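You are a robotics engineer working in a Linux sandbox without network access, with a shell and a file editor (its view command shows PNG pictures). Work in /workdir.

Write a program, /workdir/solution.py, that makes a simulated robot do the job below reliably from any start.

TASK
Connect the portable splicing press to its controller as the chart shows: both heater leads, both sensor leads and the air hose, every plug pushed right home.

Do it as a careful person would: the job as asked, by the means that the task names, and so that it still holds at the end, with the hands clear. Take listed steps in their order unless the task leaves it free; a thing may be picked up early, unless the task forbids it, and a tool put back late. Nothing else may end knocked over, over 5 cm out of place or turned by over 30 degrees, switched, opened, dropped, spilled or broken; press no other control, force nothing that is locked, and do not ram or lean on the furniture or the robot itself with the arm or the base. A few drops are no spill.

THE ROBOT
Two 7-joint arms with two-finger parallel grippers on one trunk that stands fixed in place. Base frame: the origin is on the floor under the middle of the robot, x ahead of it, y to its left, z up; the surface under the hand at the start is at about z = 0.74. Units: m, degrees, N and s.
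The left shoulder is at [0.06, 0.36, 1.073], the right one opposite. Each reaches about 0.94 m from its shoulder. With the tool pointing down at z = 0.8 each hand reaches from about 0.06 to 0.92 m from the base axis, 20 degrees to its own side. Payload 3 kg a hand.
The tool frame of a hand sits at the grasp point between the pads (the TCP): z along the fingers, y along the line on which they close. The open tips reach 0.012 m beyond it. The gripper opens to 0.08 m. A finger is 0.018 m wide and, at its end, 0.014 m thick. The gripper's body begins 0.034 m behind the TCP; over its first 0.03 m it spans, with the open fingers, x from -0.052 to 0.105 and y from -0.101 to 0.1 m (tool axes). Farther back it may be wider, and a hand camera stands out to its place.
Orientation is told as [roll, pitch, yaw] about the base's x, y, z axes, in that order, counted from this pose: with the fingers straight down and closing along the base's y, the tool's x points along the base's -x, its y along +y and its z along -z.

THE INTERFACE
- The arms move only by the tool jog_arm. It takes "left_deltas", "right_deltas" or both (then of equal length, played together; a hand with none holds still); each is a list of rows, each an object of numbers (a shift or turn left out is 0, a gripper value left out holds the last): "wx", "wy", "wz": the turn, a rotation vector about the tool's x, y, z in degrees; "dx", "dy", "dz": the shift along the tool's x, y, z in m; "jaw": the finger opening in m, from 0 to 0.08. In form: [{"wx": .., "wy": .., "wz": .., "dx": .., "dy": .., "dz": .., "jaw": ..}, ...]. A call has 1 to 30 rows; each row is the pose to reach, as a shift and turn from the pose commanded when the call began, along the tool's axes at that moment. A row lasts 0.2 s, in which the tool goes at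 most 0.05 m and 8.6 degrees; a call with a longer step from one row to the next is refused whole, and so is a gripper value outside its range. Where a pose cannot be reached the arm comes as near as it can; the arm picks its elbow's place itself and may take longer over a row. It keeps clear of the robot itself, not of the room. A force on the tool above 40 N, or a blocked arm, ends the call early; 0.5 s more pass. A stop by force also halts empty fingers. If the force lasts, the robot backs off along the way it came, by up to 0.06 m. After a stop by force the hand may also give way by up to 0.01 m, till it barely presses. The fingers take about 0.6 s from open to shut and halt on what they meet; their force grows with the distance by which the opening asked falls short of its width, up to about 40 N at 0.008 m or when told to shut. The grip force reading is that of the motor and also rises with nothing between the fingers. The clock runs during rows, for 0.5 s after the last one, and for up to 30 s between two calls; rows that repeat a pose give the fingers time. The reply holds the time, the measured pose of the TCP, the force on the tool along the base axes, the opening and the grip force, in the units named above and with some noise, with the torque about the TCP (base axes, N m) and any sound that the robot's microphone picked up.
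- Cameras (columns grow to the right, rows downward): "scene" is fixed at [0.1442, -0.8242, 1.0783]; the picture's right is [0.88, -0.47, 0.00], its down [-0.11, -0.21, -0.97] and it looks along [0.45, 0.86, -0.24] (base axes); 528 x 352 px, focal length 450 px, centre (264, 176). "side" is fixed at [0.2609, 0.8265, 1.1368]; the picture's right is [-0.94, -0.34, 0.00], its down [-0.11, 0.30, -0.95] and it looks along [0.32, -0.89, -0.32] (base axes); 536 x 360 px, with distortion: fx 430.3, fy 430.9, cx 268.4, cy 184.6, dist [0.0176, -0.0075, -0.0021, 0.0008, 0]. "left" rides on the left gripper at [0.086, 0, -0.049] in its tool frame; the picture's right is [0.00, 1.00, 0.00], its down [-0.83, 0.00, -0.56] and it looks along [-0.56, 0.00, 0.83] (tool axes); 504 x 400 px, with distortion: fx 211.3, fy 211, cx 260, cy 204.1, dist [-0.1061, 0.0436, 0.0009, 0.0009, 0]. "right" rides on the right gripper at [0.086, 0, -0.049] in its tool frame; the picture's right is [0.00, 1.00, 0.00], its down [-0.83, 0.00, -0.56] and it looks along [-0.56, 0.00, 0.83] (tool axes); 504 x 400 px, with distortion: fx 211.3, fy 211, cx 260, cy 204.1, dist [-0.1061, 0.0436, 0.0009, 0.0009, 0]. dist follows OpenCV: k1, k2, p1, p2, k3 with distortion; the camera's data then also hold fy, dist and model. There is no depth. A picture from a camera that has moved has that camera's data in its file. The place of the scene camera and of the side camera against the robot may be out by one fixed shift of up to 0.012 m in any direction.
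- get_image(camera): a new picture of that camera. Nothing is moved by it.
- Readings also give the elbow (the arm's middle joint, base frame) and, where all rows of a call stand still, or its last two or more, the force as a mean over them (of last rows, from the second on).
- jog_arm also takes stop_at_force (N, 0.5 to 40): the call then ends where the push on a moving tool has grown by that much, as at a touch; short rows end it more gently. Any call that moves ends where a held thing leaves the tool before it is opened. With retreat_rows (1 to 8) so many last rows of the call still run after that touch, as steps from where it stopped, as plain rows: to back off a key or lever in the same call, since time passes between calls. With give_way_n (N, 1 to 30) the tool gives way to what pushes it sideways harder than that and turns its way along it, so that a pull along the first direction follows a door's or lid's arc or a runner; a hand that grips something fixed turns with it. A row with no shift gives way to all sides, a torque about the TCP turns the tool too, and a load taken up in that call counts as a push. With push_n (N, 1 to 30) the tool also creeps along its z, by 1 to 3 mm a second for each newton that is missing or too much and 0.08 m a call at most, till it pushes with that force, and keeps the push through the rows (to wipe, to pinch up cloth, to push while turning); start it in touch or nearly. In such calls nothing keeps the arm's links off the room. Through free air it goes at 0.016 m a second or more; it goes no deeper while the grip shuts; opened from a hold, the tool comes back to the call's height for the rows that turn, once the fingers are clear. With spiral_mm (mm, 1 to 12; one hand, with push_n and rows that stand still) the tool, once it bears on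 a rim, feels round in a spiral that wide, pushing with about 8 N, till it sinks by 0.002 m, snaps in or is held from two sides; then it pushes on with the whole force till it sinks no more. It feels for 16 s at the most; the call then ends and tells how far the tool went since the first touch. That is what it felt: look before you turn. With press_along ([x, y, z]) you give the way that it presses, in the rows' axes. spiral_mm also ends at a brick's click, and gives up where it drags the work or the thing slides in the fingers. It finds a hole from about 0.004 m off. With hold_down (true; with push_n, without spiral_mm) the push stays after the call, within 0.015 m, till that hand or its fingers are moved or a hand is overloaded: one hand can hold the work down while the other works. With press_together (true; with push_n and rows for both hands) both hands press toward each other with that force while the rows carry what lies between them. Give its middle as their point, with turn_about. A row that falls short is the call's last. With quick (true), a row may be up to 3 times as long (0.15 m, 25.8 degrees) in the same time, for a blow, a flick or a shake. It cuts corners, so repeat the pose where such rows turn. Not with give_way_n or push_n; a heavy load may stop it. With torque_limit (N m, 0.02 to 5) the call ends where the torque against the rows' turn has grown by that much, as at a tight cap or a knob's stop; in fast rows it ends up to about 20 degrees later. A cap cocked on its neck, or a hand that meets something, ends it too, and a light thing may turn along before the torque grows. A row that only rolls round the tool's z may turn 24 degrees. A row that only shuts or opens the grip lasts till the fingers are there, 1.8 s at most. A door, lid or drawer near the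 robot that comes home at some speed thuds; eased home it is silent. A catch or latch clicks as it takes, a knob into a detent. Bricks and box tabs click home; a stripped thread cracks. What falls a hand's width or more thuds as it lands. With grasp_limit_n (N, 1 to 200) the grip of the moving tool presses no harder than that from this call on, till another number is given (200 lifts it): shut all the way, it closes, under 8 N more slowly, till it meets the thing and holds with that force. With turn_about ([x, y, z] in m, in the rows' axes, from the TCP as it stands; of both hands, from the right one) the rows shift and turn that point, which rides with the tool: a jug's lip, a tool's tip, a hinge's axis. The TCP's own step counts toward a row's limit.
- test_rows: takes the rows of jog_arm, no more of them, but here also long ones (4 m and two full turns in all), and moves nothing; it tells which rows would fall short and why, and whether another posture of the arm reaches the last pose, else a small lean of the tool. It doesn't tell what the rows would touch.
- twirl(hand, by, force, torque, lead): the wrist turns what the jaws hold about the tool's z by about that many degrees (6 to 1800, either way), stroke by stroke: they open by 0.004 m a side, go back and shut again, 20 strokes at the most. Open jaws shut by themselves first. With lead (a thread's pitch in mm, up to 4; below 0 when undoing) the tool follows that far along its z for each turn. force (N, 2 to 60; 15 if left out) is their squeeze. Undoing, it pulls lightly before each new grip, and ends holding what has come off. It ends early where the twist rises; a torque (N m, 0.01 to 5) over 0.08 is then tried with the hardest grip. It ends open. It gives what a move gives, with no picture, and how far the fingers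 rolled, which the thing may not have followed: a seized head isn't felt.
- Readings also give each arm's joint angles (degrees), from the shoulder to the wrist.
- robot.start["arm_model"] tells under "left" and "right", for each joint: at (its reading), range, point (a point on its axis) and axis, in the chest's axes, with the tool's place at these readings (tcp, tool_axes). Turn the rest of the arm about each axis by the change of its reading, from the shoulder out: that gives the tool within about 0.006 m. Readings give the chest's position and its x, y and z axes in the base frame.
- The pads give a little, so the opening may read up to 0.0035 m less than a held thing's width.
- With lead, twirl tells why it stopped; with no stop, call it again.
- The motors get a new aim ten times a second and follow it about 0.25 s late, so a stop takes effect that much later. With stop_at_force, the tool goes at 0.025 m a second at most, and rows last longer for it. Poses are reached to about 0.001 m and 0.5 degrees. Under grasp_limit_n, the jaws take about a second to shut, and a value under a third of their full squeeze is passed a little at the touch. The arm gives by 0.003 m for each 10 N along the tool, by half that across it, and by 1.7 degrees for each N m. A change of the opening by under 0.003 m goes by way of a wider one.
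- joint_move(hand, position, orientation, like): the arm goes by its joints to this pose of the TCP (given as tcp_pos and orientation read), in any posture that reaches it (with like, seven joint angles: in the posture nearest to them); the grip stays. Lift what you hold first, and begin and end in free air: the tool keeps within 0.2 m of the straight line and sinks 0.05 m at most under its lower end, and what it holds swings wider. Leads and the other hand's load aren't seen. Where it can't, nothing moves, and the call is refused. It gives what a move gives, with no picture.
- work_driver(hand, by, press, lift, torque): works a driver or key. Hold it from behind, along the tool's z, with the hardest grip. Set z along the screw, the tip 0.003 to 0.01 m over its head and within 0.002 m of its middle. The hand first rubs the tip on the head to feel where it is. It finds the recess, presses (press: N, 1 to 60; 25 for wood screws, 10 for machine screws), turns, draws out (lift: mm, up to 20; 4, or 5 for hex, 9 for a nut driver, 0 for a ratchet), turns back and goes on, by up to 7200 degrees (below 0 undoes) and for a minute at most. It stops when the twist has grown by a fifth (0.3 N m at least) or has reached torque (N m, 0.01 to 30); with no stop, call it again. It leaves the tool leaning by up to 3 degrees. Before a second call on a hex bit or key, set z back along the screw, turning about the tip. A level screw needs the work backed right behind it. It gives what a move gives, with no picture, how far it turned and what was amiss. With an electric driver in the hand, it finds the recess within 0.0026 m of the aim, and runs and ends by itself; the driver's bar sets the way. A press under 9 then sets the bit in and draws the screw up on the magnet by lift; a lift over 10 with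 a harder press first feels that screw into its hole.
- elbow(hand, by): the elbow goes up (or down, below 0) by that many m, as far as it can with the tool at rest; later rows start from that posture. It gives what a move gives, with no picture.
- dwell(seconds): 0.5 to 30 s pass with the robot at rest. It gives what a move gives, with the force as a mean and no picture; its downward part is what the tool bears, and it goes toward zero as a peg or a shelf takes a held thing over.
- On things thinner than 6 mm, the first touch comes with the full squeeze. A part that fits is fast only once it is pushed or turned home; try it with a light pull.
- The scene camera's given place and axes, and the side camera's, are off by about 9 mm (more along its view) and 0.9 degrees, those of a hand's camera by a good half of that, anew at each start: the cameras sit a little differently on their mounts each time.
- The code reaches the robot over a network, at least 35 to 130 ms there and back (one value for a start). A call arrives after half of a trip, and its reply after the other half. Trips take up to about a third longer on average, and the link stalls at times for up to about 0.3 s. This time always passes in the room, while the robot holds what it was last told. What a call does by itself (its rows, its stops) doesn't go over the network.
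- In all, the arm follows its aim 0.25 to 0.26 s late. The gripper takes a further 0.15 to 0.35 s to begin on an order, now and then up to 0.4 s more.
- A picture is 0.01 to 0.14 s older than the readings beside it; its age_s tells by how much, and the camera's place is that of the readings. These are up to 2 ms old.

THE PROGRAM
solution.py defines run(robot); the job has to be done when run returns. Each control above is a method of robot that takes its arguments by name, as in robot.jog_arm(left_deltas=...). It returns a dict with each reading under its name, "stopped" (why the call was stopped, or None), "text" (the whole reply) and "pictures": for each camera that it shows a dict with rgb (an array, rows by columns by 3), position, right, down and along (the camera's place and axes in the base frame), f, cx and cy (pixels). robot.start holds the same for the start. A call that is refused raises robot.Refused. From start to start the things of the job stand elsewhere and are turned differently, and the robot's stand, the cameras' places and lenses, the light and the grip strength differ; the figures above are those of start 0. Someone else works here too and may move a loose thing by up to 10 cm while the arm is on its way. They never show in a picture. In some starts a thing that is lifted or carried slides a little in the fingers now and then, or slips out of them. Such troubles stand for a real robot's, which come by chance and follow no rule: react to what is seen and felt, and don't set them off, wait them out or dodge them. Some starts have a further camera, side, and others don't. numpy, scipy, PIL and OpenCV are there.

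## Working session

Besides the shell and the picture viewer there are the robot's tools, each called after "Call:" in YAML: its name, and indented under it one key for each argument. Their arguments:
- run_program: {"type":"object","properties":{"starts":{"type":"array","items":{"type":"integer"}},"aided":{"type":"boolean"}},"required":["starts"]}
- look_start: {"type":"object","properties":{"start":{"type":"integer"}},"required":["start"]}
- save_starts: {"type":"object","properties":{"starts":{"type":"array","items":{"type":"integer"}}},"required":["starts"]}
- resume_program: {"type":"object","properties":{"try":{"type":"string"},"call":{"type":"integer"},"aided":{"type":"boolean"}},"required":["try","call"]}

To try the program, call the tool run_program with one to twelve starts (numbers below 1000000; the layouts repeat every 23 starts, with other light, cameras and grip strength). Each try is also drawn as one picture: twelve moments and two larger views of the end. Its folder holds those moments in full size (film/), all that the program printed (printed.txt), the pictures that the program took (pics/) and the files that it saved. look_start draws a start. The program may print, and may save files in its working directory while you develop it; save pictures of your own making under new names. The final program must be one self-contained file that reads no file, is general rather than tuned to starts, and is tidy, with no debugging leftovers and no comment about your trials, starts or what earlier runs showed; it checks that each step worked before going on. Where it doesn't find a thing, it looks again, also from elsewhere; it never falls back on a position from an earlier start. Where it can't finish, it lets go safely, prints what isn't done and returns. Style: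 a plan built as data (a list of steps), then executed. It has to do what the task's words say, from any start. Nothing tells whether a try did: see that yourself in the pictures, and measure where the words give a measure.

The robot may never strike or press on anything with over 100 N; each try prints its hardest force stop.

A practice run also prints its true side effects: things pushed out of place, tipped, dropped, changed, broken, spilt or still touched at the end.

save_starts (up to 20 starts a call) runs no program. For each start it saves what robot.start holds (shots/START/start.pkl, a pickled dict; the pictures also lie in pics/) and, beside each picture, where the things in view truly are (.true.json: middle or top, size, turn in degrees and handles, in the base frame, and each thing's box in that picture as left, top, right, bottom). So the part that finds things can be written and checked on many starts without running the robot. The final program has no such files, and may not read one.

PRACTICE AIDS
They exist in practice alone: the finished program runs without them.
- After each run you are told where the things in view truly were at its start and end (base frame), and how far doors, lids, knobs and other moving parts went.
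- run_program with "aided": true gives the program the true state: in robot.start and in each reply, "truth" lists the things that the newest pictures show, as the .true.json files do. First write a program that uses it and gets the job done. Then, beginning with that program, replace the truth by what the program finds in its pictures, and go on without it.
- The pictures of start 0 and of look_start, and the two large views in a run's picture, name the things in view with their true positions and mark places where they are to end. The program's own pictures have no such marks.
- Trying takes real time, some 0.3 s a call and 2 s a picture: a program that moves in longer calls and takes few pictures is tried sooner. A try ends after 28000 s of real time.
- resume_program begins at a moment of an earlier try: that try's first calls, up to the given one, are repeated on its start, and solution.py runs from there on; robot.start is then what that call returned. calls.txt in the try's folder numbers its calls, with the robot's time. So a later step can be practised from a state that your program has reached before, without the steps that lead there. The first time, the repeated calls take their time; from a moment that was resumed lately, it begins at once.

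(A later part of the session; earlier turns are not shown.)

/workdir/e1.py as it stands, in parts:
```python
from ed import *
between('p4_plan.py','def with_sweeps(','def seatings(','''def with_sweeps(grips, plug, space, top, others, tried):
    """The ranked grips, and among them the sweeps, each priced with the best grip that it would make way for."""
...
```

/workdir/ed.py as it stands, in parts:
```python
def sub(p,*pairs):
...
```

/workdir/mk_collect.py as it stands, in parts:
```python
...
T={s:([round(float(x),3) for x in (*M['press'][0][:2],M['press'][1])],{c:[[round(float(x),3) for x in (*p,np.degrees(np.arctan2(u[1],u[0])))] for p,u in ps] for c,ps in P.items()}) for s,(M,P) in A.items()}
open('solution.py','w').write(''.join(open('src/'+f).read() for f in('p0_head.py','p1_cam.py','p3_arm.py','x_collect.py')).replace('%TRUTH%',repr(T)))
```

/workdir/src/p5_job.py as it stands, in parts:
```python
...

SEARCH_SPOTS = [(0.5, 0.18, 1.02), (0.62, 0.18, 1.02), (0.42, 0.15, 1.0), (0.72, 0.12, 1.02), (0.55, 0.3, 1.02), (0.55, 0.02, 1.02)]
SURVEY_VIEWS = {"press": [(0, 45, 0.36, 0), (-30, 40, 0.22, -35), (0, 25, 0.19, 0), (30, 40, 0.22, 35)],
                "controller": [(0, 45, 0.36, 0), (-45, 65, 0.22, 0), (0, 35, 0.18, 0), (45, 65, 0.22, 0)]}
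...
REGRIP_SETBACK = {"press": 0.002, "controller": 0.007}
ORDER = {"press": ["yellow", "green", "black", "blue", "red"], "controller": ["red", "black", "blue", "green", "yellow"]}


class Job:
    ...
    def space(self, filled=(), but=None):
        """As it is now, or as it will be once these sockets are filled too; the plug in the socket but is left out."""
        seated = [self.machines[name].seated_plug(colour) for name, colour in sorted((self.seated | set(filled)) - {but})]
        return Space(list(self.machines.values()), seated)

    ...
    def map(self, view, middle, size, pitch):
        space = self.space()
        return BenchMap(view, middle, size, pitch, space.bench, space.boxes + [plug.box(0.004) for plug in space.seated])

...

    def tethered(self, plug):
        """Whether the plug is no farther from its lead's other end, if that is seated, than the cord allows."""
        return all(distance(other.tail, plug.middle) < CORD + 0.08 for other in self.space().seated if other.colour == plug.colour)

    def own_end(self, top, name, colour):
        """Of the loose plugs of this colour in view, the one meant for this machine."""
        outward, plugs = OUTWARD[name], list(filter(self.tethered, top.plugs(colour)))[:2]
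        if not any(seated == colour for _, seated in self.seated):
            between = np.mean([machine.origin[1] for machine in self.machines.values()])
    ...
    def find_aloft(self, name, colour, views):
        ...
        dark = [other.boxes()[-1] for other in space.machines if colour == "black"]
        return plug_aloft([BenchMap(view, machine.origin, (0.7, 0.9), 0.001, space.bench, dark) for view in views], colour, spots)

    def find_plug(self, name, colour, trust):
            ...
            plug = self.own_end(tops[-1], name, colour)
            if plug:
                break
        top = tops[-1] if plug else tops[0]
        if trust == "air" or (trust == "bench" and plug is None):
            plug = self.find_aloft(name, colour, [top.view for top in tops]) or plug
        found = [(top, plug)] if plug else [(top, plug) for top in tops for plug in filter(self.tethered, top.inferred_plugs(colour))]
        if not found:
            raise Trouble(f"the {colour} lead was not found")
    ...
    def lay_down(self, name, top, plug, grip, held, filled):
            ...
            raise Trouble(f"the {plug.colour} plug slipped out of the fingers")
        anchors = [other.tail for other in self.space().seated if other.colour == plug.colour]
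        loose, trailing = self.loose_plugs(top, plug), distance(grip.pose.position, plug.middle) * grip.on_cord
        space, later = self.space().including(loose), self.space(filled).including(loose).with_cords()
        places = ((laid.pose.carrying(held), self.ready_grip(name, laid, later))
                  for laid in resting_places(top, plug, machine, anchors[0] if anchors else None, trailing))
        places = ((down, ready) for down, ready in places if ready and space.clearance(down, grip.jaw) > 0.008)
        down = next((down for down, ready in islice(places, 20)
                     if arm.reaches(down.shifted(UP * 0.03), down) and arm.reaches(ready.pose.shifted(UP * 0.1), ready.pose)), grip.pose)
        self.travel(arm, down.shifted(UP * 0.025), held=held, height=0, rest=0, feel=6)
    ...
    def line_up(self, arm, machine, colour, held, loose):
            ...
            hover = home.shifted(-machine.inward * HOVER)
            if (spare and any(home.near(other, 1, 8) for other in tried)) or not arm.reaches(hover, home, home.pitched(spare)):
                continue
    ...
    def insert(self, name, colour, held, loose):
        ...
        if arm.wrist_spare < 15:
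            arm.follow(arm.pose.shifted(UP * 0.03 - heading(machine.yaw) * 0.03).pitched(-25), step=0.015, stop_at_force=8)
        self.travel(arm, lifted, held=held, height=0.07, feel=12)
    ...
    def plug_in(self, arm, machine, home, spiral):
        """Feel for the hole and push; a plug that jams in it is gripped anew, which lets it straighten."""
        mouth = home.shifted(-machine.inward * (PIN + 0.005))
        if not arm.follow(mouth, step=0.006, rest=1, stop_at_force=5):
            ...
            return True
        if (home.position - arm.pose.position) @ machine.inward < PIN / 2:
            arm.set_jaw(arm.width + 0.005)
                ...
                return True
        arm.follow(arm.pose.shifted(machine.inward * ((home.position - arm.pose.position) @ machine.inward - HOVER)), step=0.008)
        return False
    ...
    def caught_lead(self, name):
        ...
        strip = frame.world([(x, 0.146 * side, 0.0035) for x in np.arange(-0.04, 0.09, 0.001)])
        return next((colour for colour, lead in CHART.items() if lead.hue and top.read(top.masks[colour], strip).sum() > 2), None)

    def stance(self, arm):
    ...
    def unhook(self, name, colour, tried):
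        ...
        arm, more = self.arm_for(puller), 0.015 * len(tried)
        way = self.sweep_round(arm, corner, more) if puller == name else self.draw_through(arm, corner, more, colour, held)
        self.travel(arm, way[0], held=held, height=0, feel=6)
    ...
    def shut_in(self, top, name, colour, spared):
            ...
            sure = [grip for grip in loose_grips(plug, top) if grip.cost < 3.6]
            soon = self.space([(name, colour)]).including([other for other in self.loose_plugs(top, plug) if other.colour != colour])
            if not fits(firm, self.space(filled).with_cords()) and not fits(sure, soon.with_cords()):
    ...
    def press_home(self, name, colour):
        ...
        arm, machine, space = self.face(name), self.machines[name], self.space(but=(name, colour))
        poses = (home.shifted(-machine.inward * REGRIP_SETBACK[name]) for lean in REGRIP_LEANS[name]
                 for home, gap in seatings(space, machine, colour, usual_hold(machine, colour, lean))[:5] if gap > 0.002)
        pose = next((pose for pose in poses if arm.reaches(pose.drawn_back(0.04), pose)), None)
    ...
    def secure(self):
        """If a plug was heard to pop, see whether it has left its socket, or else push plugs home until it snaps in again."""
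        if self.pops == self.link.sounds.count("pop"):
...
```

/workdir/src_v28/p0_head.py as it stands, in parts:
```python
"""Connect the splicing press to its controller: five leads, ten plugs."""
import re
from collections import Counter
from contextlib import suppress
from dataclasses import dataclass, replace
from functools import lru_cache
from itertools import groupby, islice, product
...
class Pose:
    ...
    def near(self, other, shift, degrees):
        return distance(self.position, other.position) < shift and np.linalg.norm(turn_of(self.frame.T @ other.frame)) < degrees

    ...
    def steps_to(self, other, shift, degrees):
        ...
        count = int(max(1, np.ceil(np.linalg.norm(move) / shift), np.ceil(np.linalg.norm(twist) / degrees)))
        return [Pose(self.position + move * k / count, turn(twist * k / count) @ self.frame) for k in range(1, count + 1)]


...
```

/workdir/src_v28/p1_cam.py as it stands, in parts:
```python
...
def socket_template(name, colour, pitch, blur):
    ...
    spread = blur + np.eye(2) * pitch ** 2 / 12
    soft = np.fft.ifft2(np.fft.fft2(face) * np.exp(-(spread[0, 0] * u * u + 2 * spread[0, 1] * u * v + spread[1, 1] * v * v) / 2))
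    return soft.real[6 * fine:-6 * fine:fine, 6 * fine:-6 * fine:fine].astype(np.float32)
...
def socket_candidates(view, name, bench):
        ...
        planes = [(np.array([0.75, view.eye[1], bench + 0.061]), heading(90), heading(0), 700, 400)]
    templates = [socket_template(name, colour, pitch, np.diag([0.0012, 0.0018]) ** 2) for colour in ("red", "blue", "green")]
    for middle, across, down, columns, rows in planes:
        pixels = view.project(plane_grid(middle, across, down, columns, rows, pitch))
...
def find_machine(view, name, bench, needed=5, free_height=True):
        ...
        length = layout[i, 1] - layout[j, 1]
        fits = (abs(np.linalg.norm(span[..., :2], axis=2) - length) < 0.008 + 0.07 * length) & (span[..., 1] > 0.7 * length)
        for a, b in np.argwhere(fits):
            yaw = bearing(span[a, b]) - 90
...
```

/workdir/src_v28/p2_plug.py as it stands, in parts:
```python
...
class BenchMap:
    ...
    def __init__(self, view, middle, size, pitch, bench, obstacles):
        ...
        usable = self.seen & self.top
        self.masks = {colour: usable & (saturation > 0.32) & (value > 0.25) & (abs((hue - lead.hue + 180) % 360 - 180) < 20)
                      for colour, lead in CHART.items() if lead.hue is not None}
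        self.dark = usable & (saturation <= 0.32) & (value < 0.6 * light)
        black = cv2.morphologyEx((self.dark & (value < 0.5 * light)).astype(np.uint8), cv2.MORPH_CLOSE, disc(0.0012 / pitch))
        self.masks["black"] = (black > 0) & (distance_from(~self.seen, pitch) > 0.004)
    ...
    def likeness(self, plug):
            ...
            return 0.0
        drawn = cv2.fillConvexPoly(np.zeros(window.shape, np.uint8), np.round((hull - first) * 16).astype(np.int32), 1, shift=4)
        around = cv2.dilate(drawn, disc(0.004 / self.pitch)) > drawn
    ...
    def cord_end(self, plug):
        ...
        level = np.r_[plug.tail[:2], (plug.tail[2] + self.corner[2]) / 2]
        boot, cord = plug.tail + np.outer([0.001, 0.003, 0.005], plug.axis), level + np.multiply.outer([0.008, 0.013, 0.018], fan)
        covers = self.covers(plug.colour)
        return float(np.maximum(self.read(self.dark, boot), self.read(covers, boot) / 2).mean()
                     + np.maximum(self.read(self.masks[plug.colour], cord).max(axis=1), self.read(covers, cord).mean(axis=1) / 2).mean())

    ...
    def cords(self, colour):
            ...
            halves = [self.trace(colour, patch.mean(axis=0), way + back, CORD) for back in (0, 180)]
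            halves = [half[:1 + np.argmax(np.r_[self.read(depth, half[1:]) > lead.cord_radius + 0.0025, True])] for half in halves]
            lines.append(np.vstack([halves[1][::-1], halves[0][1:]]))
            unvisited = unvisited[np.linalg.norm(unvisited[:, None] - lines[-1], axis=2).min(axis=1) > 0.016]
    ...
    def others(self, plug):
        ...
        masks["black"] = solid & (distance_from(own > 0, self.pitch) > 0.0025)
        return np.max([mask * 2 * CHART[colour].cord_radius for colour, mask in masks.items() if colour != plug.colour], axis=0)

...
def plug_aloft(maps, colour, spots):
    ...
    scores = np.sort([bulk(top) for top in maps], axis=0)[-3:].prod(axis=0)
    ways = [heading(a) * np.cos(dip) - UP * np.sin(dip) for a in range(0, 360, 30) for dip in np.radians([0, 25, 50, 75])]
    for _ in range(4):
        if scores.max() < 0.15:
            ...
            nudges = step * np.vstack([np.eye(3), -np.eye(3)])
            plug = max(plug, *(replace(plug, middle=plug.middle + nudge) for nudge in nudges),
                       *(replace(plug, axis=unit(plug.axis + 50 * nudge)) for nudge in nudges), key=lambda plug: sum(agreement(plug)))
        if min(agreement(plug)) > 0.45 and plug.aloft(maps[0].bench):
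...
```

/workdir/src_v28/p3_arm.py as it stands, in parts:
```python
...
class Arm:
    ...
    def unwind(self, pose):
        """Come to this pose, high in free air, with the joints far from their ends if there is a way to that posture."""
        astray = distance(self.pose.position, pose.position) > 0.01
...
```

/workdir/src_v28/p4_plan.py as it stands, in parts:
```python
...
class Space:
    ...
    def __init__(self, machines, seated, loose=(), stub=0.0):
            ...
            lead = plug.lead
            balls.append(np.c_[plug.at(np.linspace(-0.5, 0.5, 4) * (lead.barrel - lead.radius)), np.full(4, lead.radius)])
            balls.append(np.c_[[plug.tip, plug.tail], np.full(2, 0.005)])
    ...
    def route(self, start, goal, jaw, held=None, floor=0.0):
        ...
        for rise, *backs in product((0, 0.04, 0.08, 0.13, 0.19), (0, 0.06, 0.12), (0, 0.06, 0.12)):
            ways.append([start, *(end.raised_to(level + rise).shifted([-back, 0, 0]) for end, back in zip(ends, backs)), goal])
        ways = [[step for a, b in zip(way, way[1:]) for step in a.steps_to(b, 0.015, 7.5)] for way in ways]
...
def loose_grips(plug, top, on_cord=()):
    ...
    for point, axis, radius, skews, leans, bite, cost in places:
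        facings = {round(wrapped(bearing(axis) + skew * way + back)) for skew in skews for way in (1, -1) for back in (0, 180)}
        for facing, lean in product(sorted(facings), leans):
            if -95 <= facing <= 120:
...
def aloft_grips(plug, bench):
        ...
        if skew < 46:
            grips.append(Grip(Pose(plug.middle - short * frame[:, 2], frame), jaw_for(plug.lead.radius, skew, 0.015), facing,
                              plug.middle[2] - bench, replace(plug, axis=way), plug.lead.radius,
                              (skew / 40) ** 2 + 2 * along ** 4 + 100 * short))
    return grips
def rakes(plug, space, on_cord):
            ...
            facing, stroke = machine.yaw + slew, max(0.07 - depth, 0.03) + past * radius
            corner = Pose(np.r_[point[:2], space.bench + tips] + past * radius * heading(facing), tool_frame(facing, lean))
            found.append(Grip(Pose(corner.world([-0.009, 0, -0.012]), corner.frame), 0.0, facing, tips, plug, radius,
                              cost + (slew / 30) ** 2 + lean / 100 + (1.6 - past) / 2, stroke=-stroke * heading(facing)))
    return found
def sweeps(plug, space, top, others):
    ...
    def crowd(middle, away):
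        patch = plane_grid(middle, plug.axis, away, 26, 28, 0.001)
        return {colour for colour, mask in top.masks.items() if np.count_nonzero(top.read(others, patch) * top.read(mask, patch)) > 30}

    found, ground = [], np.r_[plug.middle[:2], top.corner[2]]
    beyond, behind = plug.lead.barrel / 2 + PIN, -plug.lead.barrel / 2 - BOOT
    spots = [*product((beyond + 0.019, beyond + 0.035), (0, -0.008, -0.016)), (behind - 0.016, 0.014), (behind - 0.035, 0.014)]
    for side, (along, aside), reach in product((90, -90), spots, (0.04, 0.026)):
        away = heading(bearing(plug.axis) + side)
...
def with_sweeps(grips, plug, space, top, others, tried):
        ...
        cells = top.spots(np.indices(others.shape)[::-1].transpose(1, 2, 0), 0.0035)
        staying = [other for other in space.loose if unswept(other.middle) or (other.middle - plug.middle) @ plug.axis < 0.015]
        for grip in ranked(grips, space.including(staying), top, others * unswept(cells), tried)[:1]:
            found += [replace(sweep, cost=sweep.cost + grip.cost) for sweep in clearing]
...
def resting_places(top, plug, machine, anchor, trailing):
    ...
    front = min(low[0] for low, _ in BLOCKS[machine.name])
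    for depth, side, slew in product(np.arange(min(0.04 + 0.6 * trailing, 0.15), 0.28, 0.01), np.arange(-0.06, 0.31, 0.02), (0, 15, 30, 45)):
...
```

```bash
cd /workdir && cp solution.py /tmp/before.py && python - <<'E'
from ed import *
sub('p0_head.py',
'"""Connect the splicing press to its controller: five leads, ten plugs."""',
'''"""Connect the splicing press to its controller: five leads, ten plugs.

The hand cameras find both machines by their sockets, and the leads by their colours. The left hand serves the
press and the right hand the controller. A plug that cannot go straight to its socket is first given room or laid
in a better place. It counts as home once it is heard to snap in. PLAN, at the end, lists the steps.
"""''',
'''        return distance(self.position, other.position) < shift and np.linalg.norm(turn_of(self.frame.T @ other.frame)) < degrees''',
'''        return (distance(self.position, other.position) < shift
                and np.linalg.norm(turn_of(self.frame.T @ other.frame)) < degrees)''',
'''turn(twist * k / count) @ self.frame) for k in range(1, count + 1)]''','''turn(twist * k / count) @ self.frame)
                for k in range(1, count + 1)]''')
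sub('p1_cam.py',
'''    soft = np.fft.ifft2(np.fft.fft2(face) * np.exp(-(spread[0, 0] * u * u + 2 * spread[0, 1] * u * v + spread[1, 1] * v * v) / 2))''',
'''    damping = np.exp(-(spread[0, 0] * u * u + 2 * spread[0, 1] * u * v + spread[1, 1] * v * v) / 2)
    soft = np.fft.ifft2(np.fft.fft2(face) * damping)''',
'''np.diag([0.0012, 0.0018]) ** 2) for colour in ("red", "blue", "green")]''','''np.diag([0.0012, 0.0018]) ** 2)
                 for colour in ("red", "blue", "green")]''',
'''        fits = (abs(np.linalg.norm(span[..., :2], axis=2) - length) < 0.008 + 0.07 * length) & (span[..., 1] > 0.7 * length)
        for a, b in np.argwhere(fits):''','''        error = abs(np.linalg.norm(span[..., :2], axis=2) - length)
        for a, b in np.argwhere((error < 0.008 + 0.07 * length) & (span[..., 1] > 0.7 * length)):''')
sub('p2_plug.py',
'''        self.masks = {colour: usable & (saturation > 0.32) & (value > 0.25) & (abs((hue - lead.hue + 180) % 360 - 180) < 20)''',
'''        self.masks = {colour: usable & (saturation > 0.32) & (value > 0.25) & (abs(wrapped(hue - lead.hue)) < 20)''',
'''        black = cv2.morphologyEx((self.dark & (value < 0.5 * light)).astype(np.uint8), cv2.MORPH_CLOSE, disc(0.0012 / pitch))''',
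'''        black = (self.dark & (value < 0.5 * light)).astype(np.uint8)
        black = cv2.morphologyEx(black, cv2.MORPH_CLOSE, disc(0.0012 / pitch))''',
'''        drawn = cv2.fillConvexPoly(np.zeros(window.shape, np.uint8), np.round((hull - first) * 16).astype(np.int32), 1, shift=4)''',
'''        corners = np.round((hull - first) * 16).astype(np.int32)
        drawn = cv2.fillConvexPoly(np.zeros(window.shape, np.uint8), corners, 1, shift=4)''',
'''        boot, cord = plug.tail + np.outer([0.001, 0.003, 0.005], plug.axis), level + np.multiply.outer([0.008, 0.013, 0.018], fan)
        covers = self.covers(plug.colour)
        return float(np.maximum(self.read(self.dark, boot), self.read(covers, boot) / 2).mean()
                     + np.maximum(self.read(self.masks[plug.colour], cord).max(axis=1), self.read(covers, cord).mean(axis=1) / 2).mean())''',
'''        boot = plug.tail + np.outer([0.001, 0.003, 0.005], plug.axis)
        cord = level + np.multiply.outer([0.008, 0.013, 0.018], fan)
        own, covers = self.masks[plug.colour], self.covers(plug.colour)
        return float(np.maximum(self.read(self.dark, boot), self.read(covers, boot) / 2).mean()
                     + np.maximum(self.read(own, cord).max(axis=1), self.read(covers, cord).mean(axis=1) / 2).mean())''',
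'''            halves = [half[:1 + np.argmax(np.r_[self.read(depth, half[1:]) > lead.cord_radius + 0.0025, True])] for half in halves]''',
'''            halves = [half[:1 + np.argmax(np.r_[self.read(depth, half[1:]) > lead.cord_radius + 0.0025, True])]
                      for half in halves]''',
'''        return np.max([mask * 2 * CHART[colour].cord_radius for colour, mask in masks.items() if colour != plug.colour], axis=0)''',
'''        del masks[plug.colour]
        return np.max([mask * 2 * CHART[colour].cord_radius for colour, mask in masks.items()], axis=0)''',
'''np.sin(dip) for a in range(0, 360, 30) for dip in np.radians([0, 25, 50, 75])]''','''np.sin(dip)
            for a in range(0, 360, 30) for dip in np.radians([0, 25, 50, 75])]''',
'''for nudge in nudges), key=lambda plug: sum(agreement(plug)))''','''for nudge in nudges),
                       key=lambda plug: sum(agreement(plug)))''')
sub('p3_arm.py','''"""Come to this pose, high in free air, with the joints far from their ends if there is a way to that posture."""''',
'''"""Come to this pose, high in free air, and if there is a way, to a posture far from the joints' ends."""''')
sub('p4_plan.py',
'''            balls.append(np.c_[plug.at(np.linspace(-0.5, 0.5, 4) * (lead.barrel - lead.radius)), np.full(4, lead.radius)])''',
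'''            along = np.linspace(-0.5, 0.5, 4) * (lead.barrel - lead.radius)
            balls.append(np.c_[plug.at(along), np.full(4, lead.radius)])''',
'''            ways.append([start, *(end.raised_to(level + rise).shifted([-back, 0, 0]) for end, back in zip(ends, backs)), goal])''',
'''            corners = [end.raised_to(level + rise).shifted([-back, 0, 0]) for end, back in zip(ends, backs)]
            ways.append([start, *corners, goal])''',
'''skew * way + back)) for skew in skews for way in (1, -1) for back in (0, 180)}''','''skew * way + back))
                   for skew in skews for way in (1, -1) for back in (0, 180)}''',
'''            grips.append(Grip(Pose(plug.middle - short * frame[:, 2], frame), jaw_for(plug.lead.radius, skew, 0.015), facing,
                              plug.middle[2] - bench, replace(plug, axis=way), plug.lead.radius,
''','''            pose, jaw = Pose(plug.middle - short * frame[:, 2], frame), jaw_for(plug.lead.radius, skew, 0.015)
            grips.append(Grip(pose, jaw, facing, plug.middle[2] - bench, replace(plug, axis=way), plug.lead.radius,
''',
'''            corner = Pose(np.r_[point[:2], space.bench + tips] + past * radius * heading(facing), tool_frame(facing, lean))
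            found.append(Grip(Pose(corner.world([-0.009, 0, -0.012]), corner.frame), 0.0, facing, tips, plug, radius,
                              cost + (slew / 30) ** 2 + lean / 100 + (1.6 - past) / 2, stroke=-stroke * heading(facing)))''',
'''            way, frame = heading(facing), tool_frame(facing, lean)
            corner = Pose(np.r_[point[:2], space.bench + tips] + past * radius * way, frame)
            found.append(Grip(Pose(corner.world([-0.009, 0, -0.012]), frame), 0.0, facing, tips, plug, radius,
                              cost + (slew / 30) ** 2 + lean / 100 + (1.6 - past) / 2, stroke=-stroke * way))''',
'''top.masks.items() if np.count_nonzero(top.read(others, patch)''','''top.masks.items()
                if np.count_nonzero(top.read(others, patch)''',
'''    spots = [*product((beyond + 0.019, beyond + 0.035), (0, -0.008, -0.016)), (behind - 0.016, 0.014), (behind - 0.035, 0.014)]''',
'''    spots = [*product((beyond + 0.019, beyond + 0.035), (0, -0.008, -0.016)),
             (behind - 0.016, 0.014), (behind - 0.035, 0.014)]''',
'''space.loose if unswept(other.middle) or''','''space.loose
                   if unswept(other.middle) or''',
'''    for depth, side, slew in product(np.arange(min(0.04 + 0.6 * trailing, 0.15), 0.28, 0.01), np.arange(-0.06, 0.31, 0.02), (0, 15, 30, 45)):''',
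'''    depths = np.arange(min(0.04 + 0.6 * trailing, 0.15), 0.28, 0.01)
    for depth, side, slew in product(depths, np.arange(-0.06, 0.31, 0.02), (0, 15, 30, 45)):''',
'''        if room < 0.012 or top.read(inland, line).min() < 0.05 or (anchor is not None and distance(anchor, middle) > CORD - 0.03):''',
'''        taut = anchor is not None and distance(anchor, middle) > CORD - 0.03
        if room < 0.012 or top.read(inland, line).min() < 0.05 or taut:''',
'''        found.append((8 * distance(middle, plug.middle) + strain + 80 * max(0.033 - room, 0) + 0.5 * crossed + bend / 150, laid))''',
'''        cost = 8 * distance(middle, plug.middle) + strain + 80 * max(0.033 - room, 0) + 0.5 * crossed + bend / 150
        found.append((cost, laid))''')
sub('p5_job.py',
'''(0.72, 0.12, 1.02), (0.55, 0.3, 1.02), (0.55, 0.02, 1.02)]''','''(0.72, 0.12, 1.02),
                (0.55, 0.3, 1.02), (0.55, 0.02, 1.02)]''',
'''"blue", "red"], "controller":''','''"blue", "red"],
         "controller":''',
'''        seated = [self.machines[name].seated_plug(colour) for name, colour in sorted((self.seated | set(filled)) - {but})]
''','''        sockets = sorted((self.seated | set(filled)) - {but})
        seated = [self.machines[name].seated_plug(colour) for name, colour in sockets]
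''',
'''        return BenchMap(view, middle, size, pitch, space.bench, space.boxes + [plug.box(0.004) for plug in space.seated])''',
'''        obstacles = space.boxes + [plug.box(0.004) for plug in space.seated]
        return BenchMap(view, middle, size, pitch, space.bench, obstacles)''',
'''    def tethered(self, plug):
        """Whether the plug is no farther from its lead's other end, if that is seated, than the cord allows."""
        return all(distance(other.tail, plug.middle) < CORD + 0.08 for other in self.space().seated if other.colour == plug.colour)
''','''    def anchor(self, colour):
        """Where this lead's cord leaves a seated plug, if it does."""
        return next((plug.tail for plug in self.space().seated if plug.colour == colour), None)

    def tethered(self, plugs):
        """Those plugs that are no farther from their lead's seated end than the cord allows."""
        return [plug for plug in plugs
                if self.anchor(plug.colour) is None or distance(self.anchor(plug.colour), plug.middle) < CORD + 0.08]
''',
'''list(filter(self.tethered, top.plugs(colour)))[:2]
        if not any(seated == colour for _, seated in self.seated):''','''self.tethered(top.plugs(colour))[:2]
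        if self.anchor(colour) is None:''',
'''        return plug_aloft([BenchMap(view, machine.origin, (0.7, 0.9), 0.001, space.bench, dark) for view in views], colour, spots)''',
'''        maps = [BenchMap(view, machine.origin, (0.7, 0.9), 0.001, space.bench, dark) for view in views]
        return plug_aloft(maps, colour, spots)''',
'''        found = [(top, plug)] if plug else [(top, plug) for top in tops for plug in filter(self.tethered, top.inferred_plugs(colour))]
''','''        if plug:
            return top, plug
        found = [(top, plug) for top in tops for plug in self.tethered(top.inferred_plugs(colour))]
''',
'''        anchors = [other.tail for other in self.space().seated if other.colour == plug.colour]
''','',
'''machine, anchors[0] if anchors else None, trailing))''','''machine, self.anchor(plug.colour), trailing))''',
'''        down = next((down for down, ready in islice(places, 20)
                     if arm.reaches(down.shifted(UP * 0.03), down) and arm.reaches(ready.pose.shifted(UP * 0.1), ready.pose)), grip.pose)''',
'''        down = next((down for down, ready in islice(places, 20) if arm.reaches(down.shifted(UP * 0.03), down)
                     and arm.reaches(ready.pose.shifted(UP * 0.1), ready.pose)), grip.pose)''',
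'''            if (spare and any(home.near(other, 1, 8) for other in tried)) or not arm.reaches(hover, home, home.pitched(spare)):''',
'''            repeated = spare and any(home.near(other, 1, 8) for other in tried)
            if repeated or not arm.reaches(hover, home, home.pitched(spare)):''',
'''            arm.follow(arm.pose.shifted(UP * 0.03 - heading(machine.yaw) * 0.03).pitched(-25), step=0.015, stop_at_force=8)''',
'''            steeper = arm.pose.shifted(UP * 0.03 - heading(machine.yaw) * 0.03).pitched(-25)
            arm.follow(steeper, step=0.015, stop_at_force=8)''',
'''        if (home.position - arm.pose.position) @ machine.inward < PIN / 2:''','''        if way_left() < PIN / 2:''',
'''        arm.follow(arm.pose.shifted(machine.inward * ((home.position - arm.pose.position) @ machine.inward - HOVER)), step=0.008)''',
'''        arm.follow(arm.pose.shifted(machine.inward * (way_left() - HOVER)), step=0.008)''',
'''        mouth = home.shifted(''','''        def way_left():
            return (home.position - arm.pose.position) @ machine.inward

        mouth = home.shifted(''',
'''CHART.items() if lead.hue and top.read(''','''CHART.items()
                     if lead.hue and top.read(''',
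'''        way = self.sweep_round(arm, corner, more) if puller == name else self.draw_through(arm, corner, more, colour, held)''',
'''        if puller == name:
            way = self.sweep_round(arm, corner, more)
        else:
            way = self.draw_through(arm, corner, more, colour, held)''',
'''            soon = self.space([(name, colour)]).including([other for other in self.loose_plugs(top, plug) if other.colour != colour])''',
'''            staying = [other for other in self.loose_plugs(top, plug) if other.colour != colour]
            soon = self.space([(name, colour)]).including(staying)''',
'''        poses = (home.shifted(-machine.inward * REGRIP_SETBACK[name]) for lean in REGRIP_LEANS[name]
                 for home, gap in seatings(space, machine, colour, usual_hold(machine, colour, lean))[:5] if gap > 0.002)''',
'''        holds = [usual_hold(machine, colour, lean) for lean in REGRIP_LEANS[name]]
        poses = (home.shifted(-machine.inward * REGRIP_SETBACK[name])
                 for held in holds for home, gap in seatings(space, machine, colour, held)[:5] if gap > 0.002)''',
'''"""If a plug was heard to pop, see whether it has left its socket, or else push plugs home until it snaps in again."""''',
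'''"""If a plug was heard to pop, see whether it has left its socket, or else push plugs until one snaps in."""''')
E
python mk.py final; awk 'length>120' solution.py; wc -l solution.py; python t_ov.py 028_start103 378 380 green; python t_pl.py 028_start102:290:black 028_start107:152:blue 028_start112:38:yellow; grep -n "^ *#" solution.py | grep -v -- ---
```

```text
1802 solution.py
379 [ 0.505 -0.381  0.964] [(array([ 0.484, -0.221,  0.747]), 0.73, 0.67)] 0 [[0.739, 0.094, 0.84], [0.486, -0.222, 0.747]]
028_start102:290:black  stroke [0.04   0.0018 0.    ] r 0.0 face 3 tips 2 cost 0.8 2.6s
   places 173 (array([ 0.6165, -0.1738,  0.7498]), -95) 0.2s
028_start107:152:blue  stroke None r 8.0 face -29 tips 2 cost 2.7 1.3s
   places 864 (array([0.6186, 0.1949, 0.7484]), 92) 0.3s
028_start112:38:yellow  stroke [-0.0411  0.0028 -0.    ] r 7.0 face -4 tips 3 cost 4.9 1.9s
   places 860 (array([0.6855, 0.1989, 0.7465]), 86) 0.3s
46:# A machine's frame: x away from the robot, y to the left, z up, origin on the bench under AIR.
1771:# A step that finds its work done moves nothing, so the later rounds only mend what has come undone.
```

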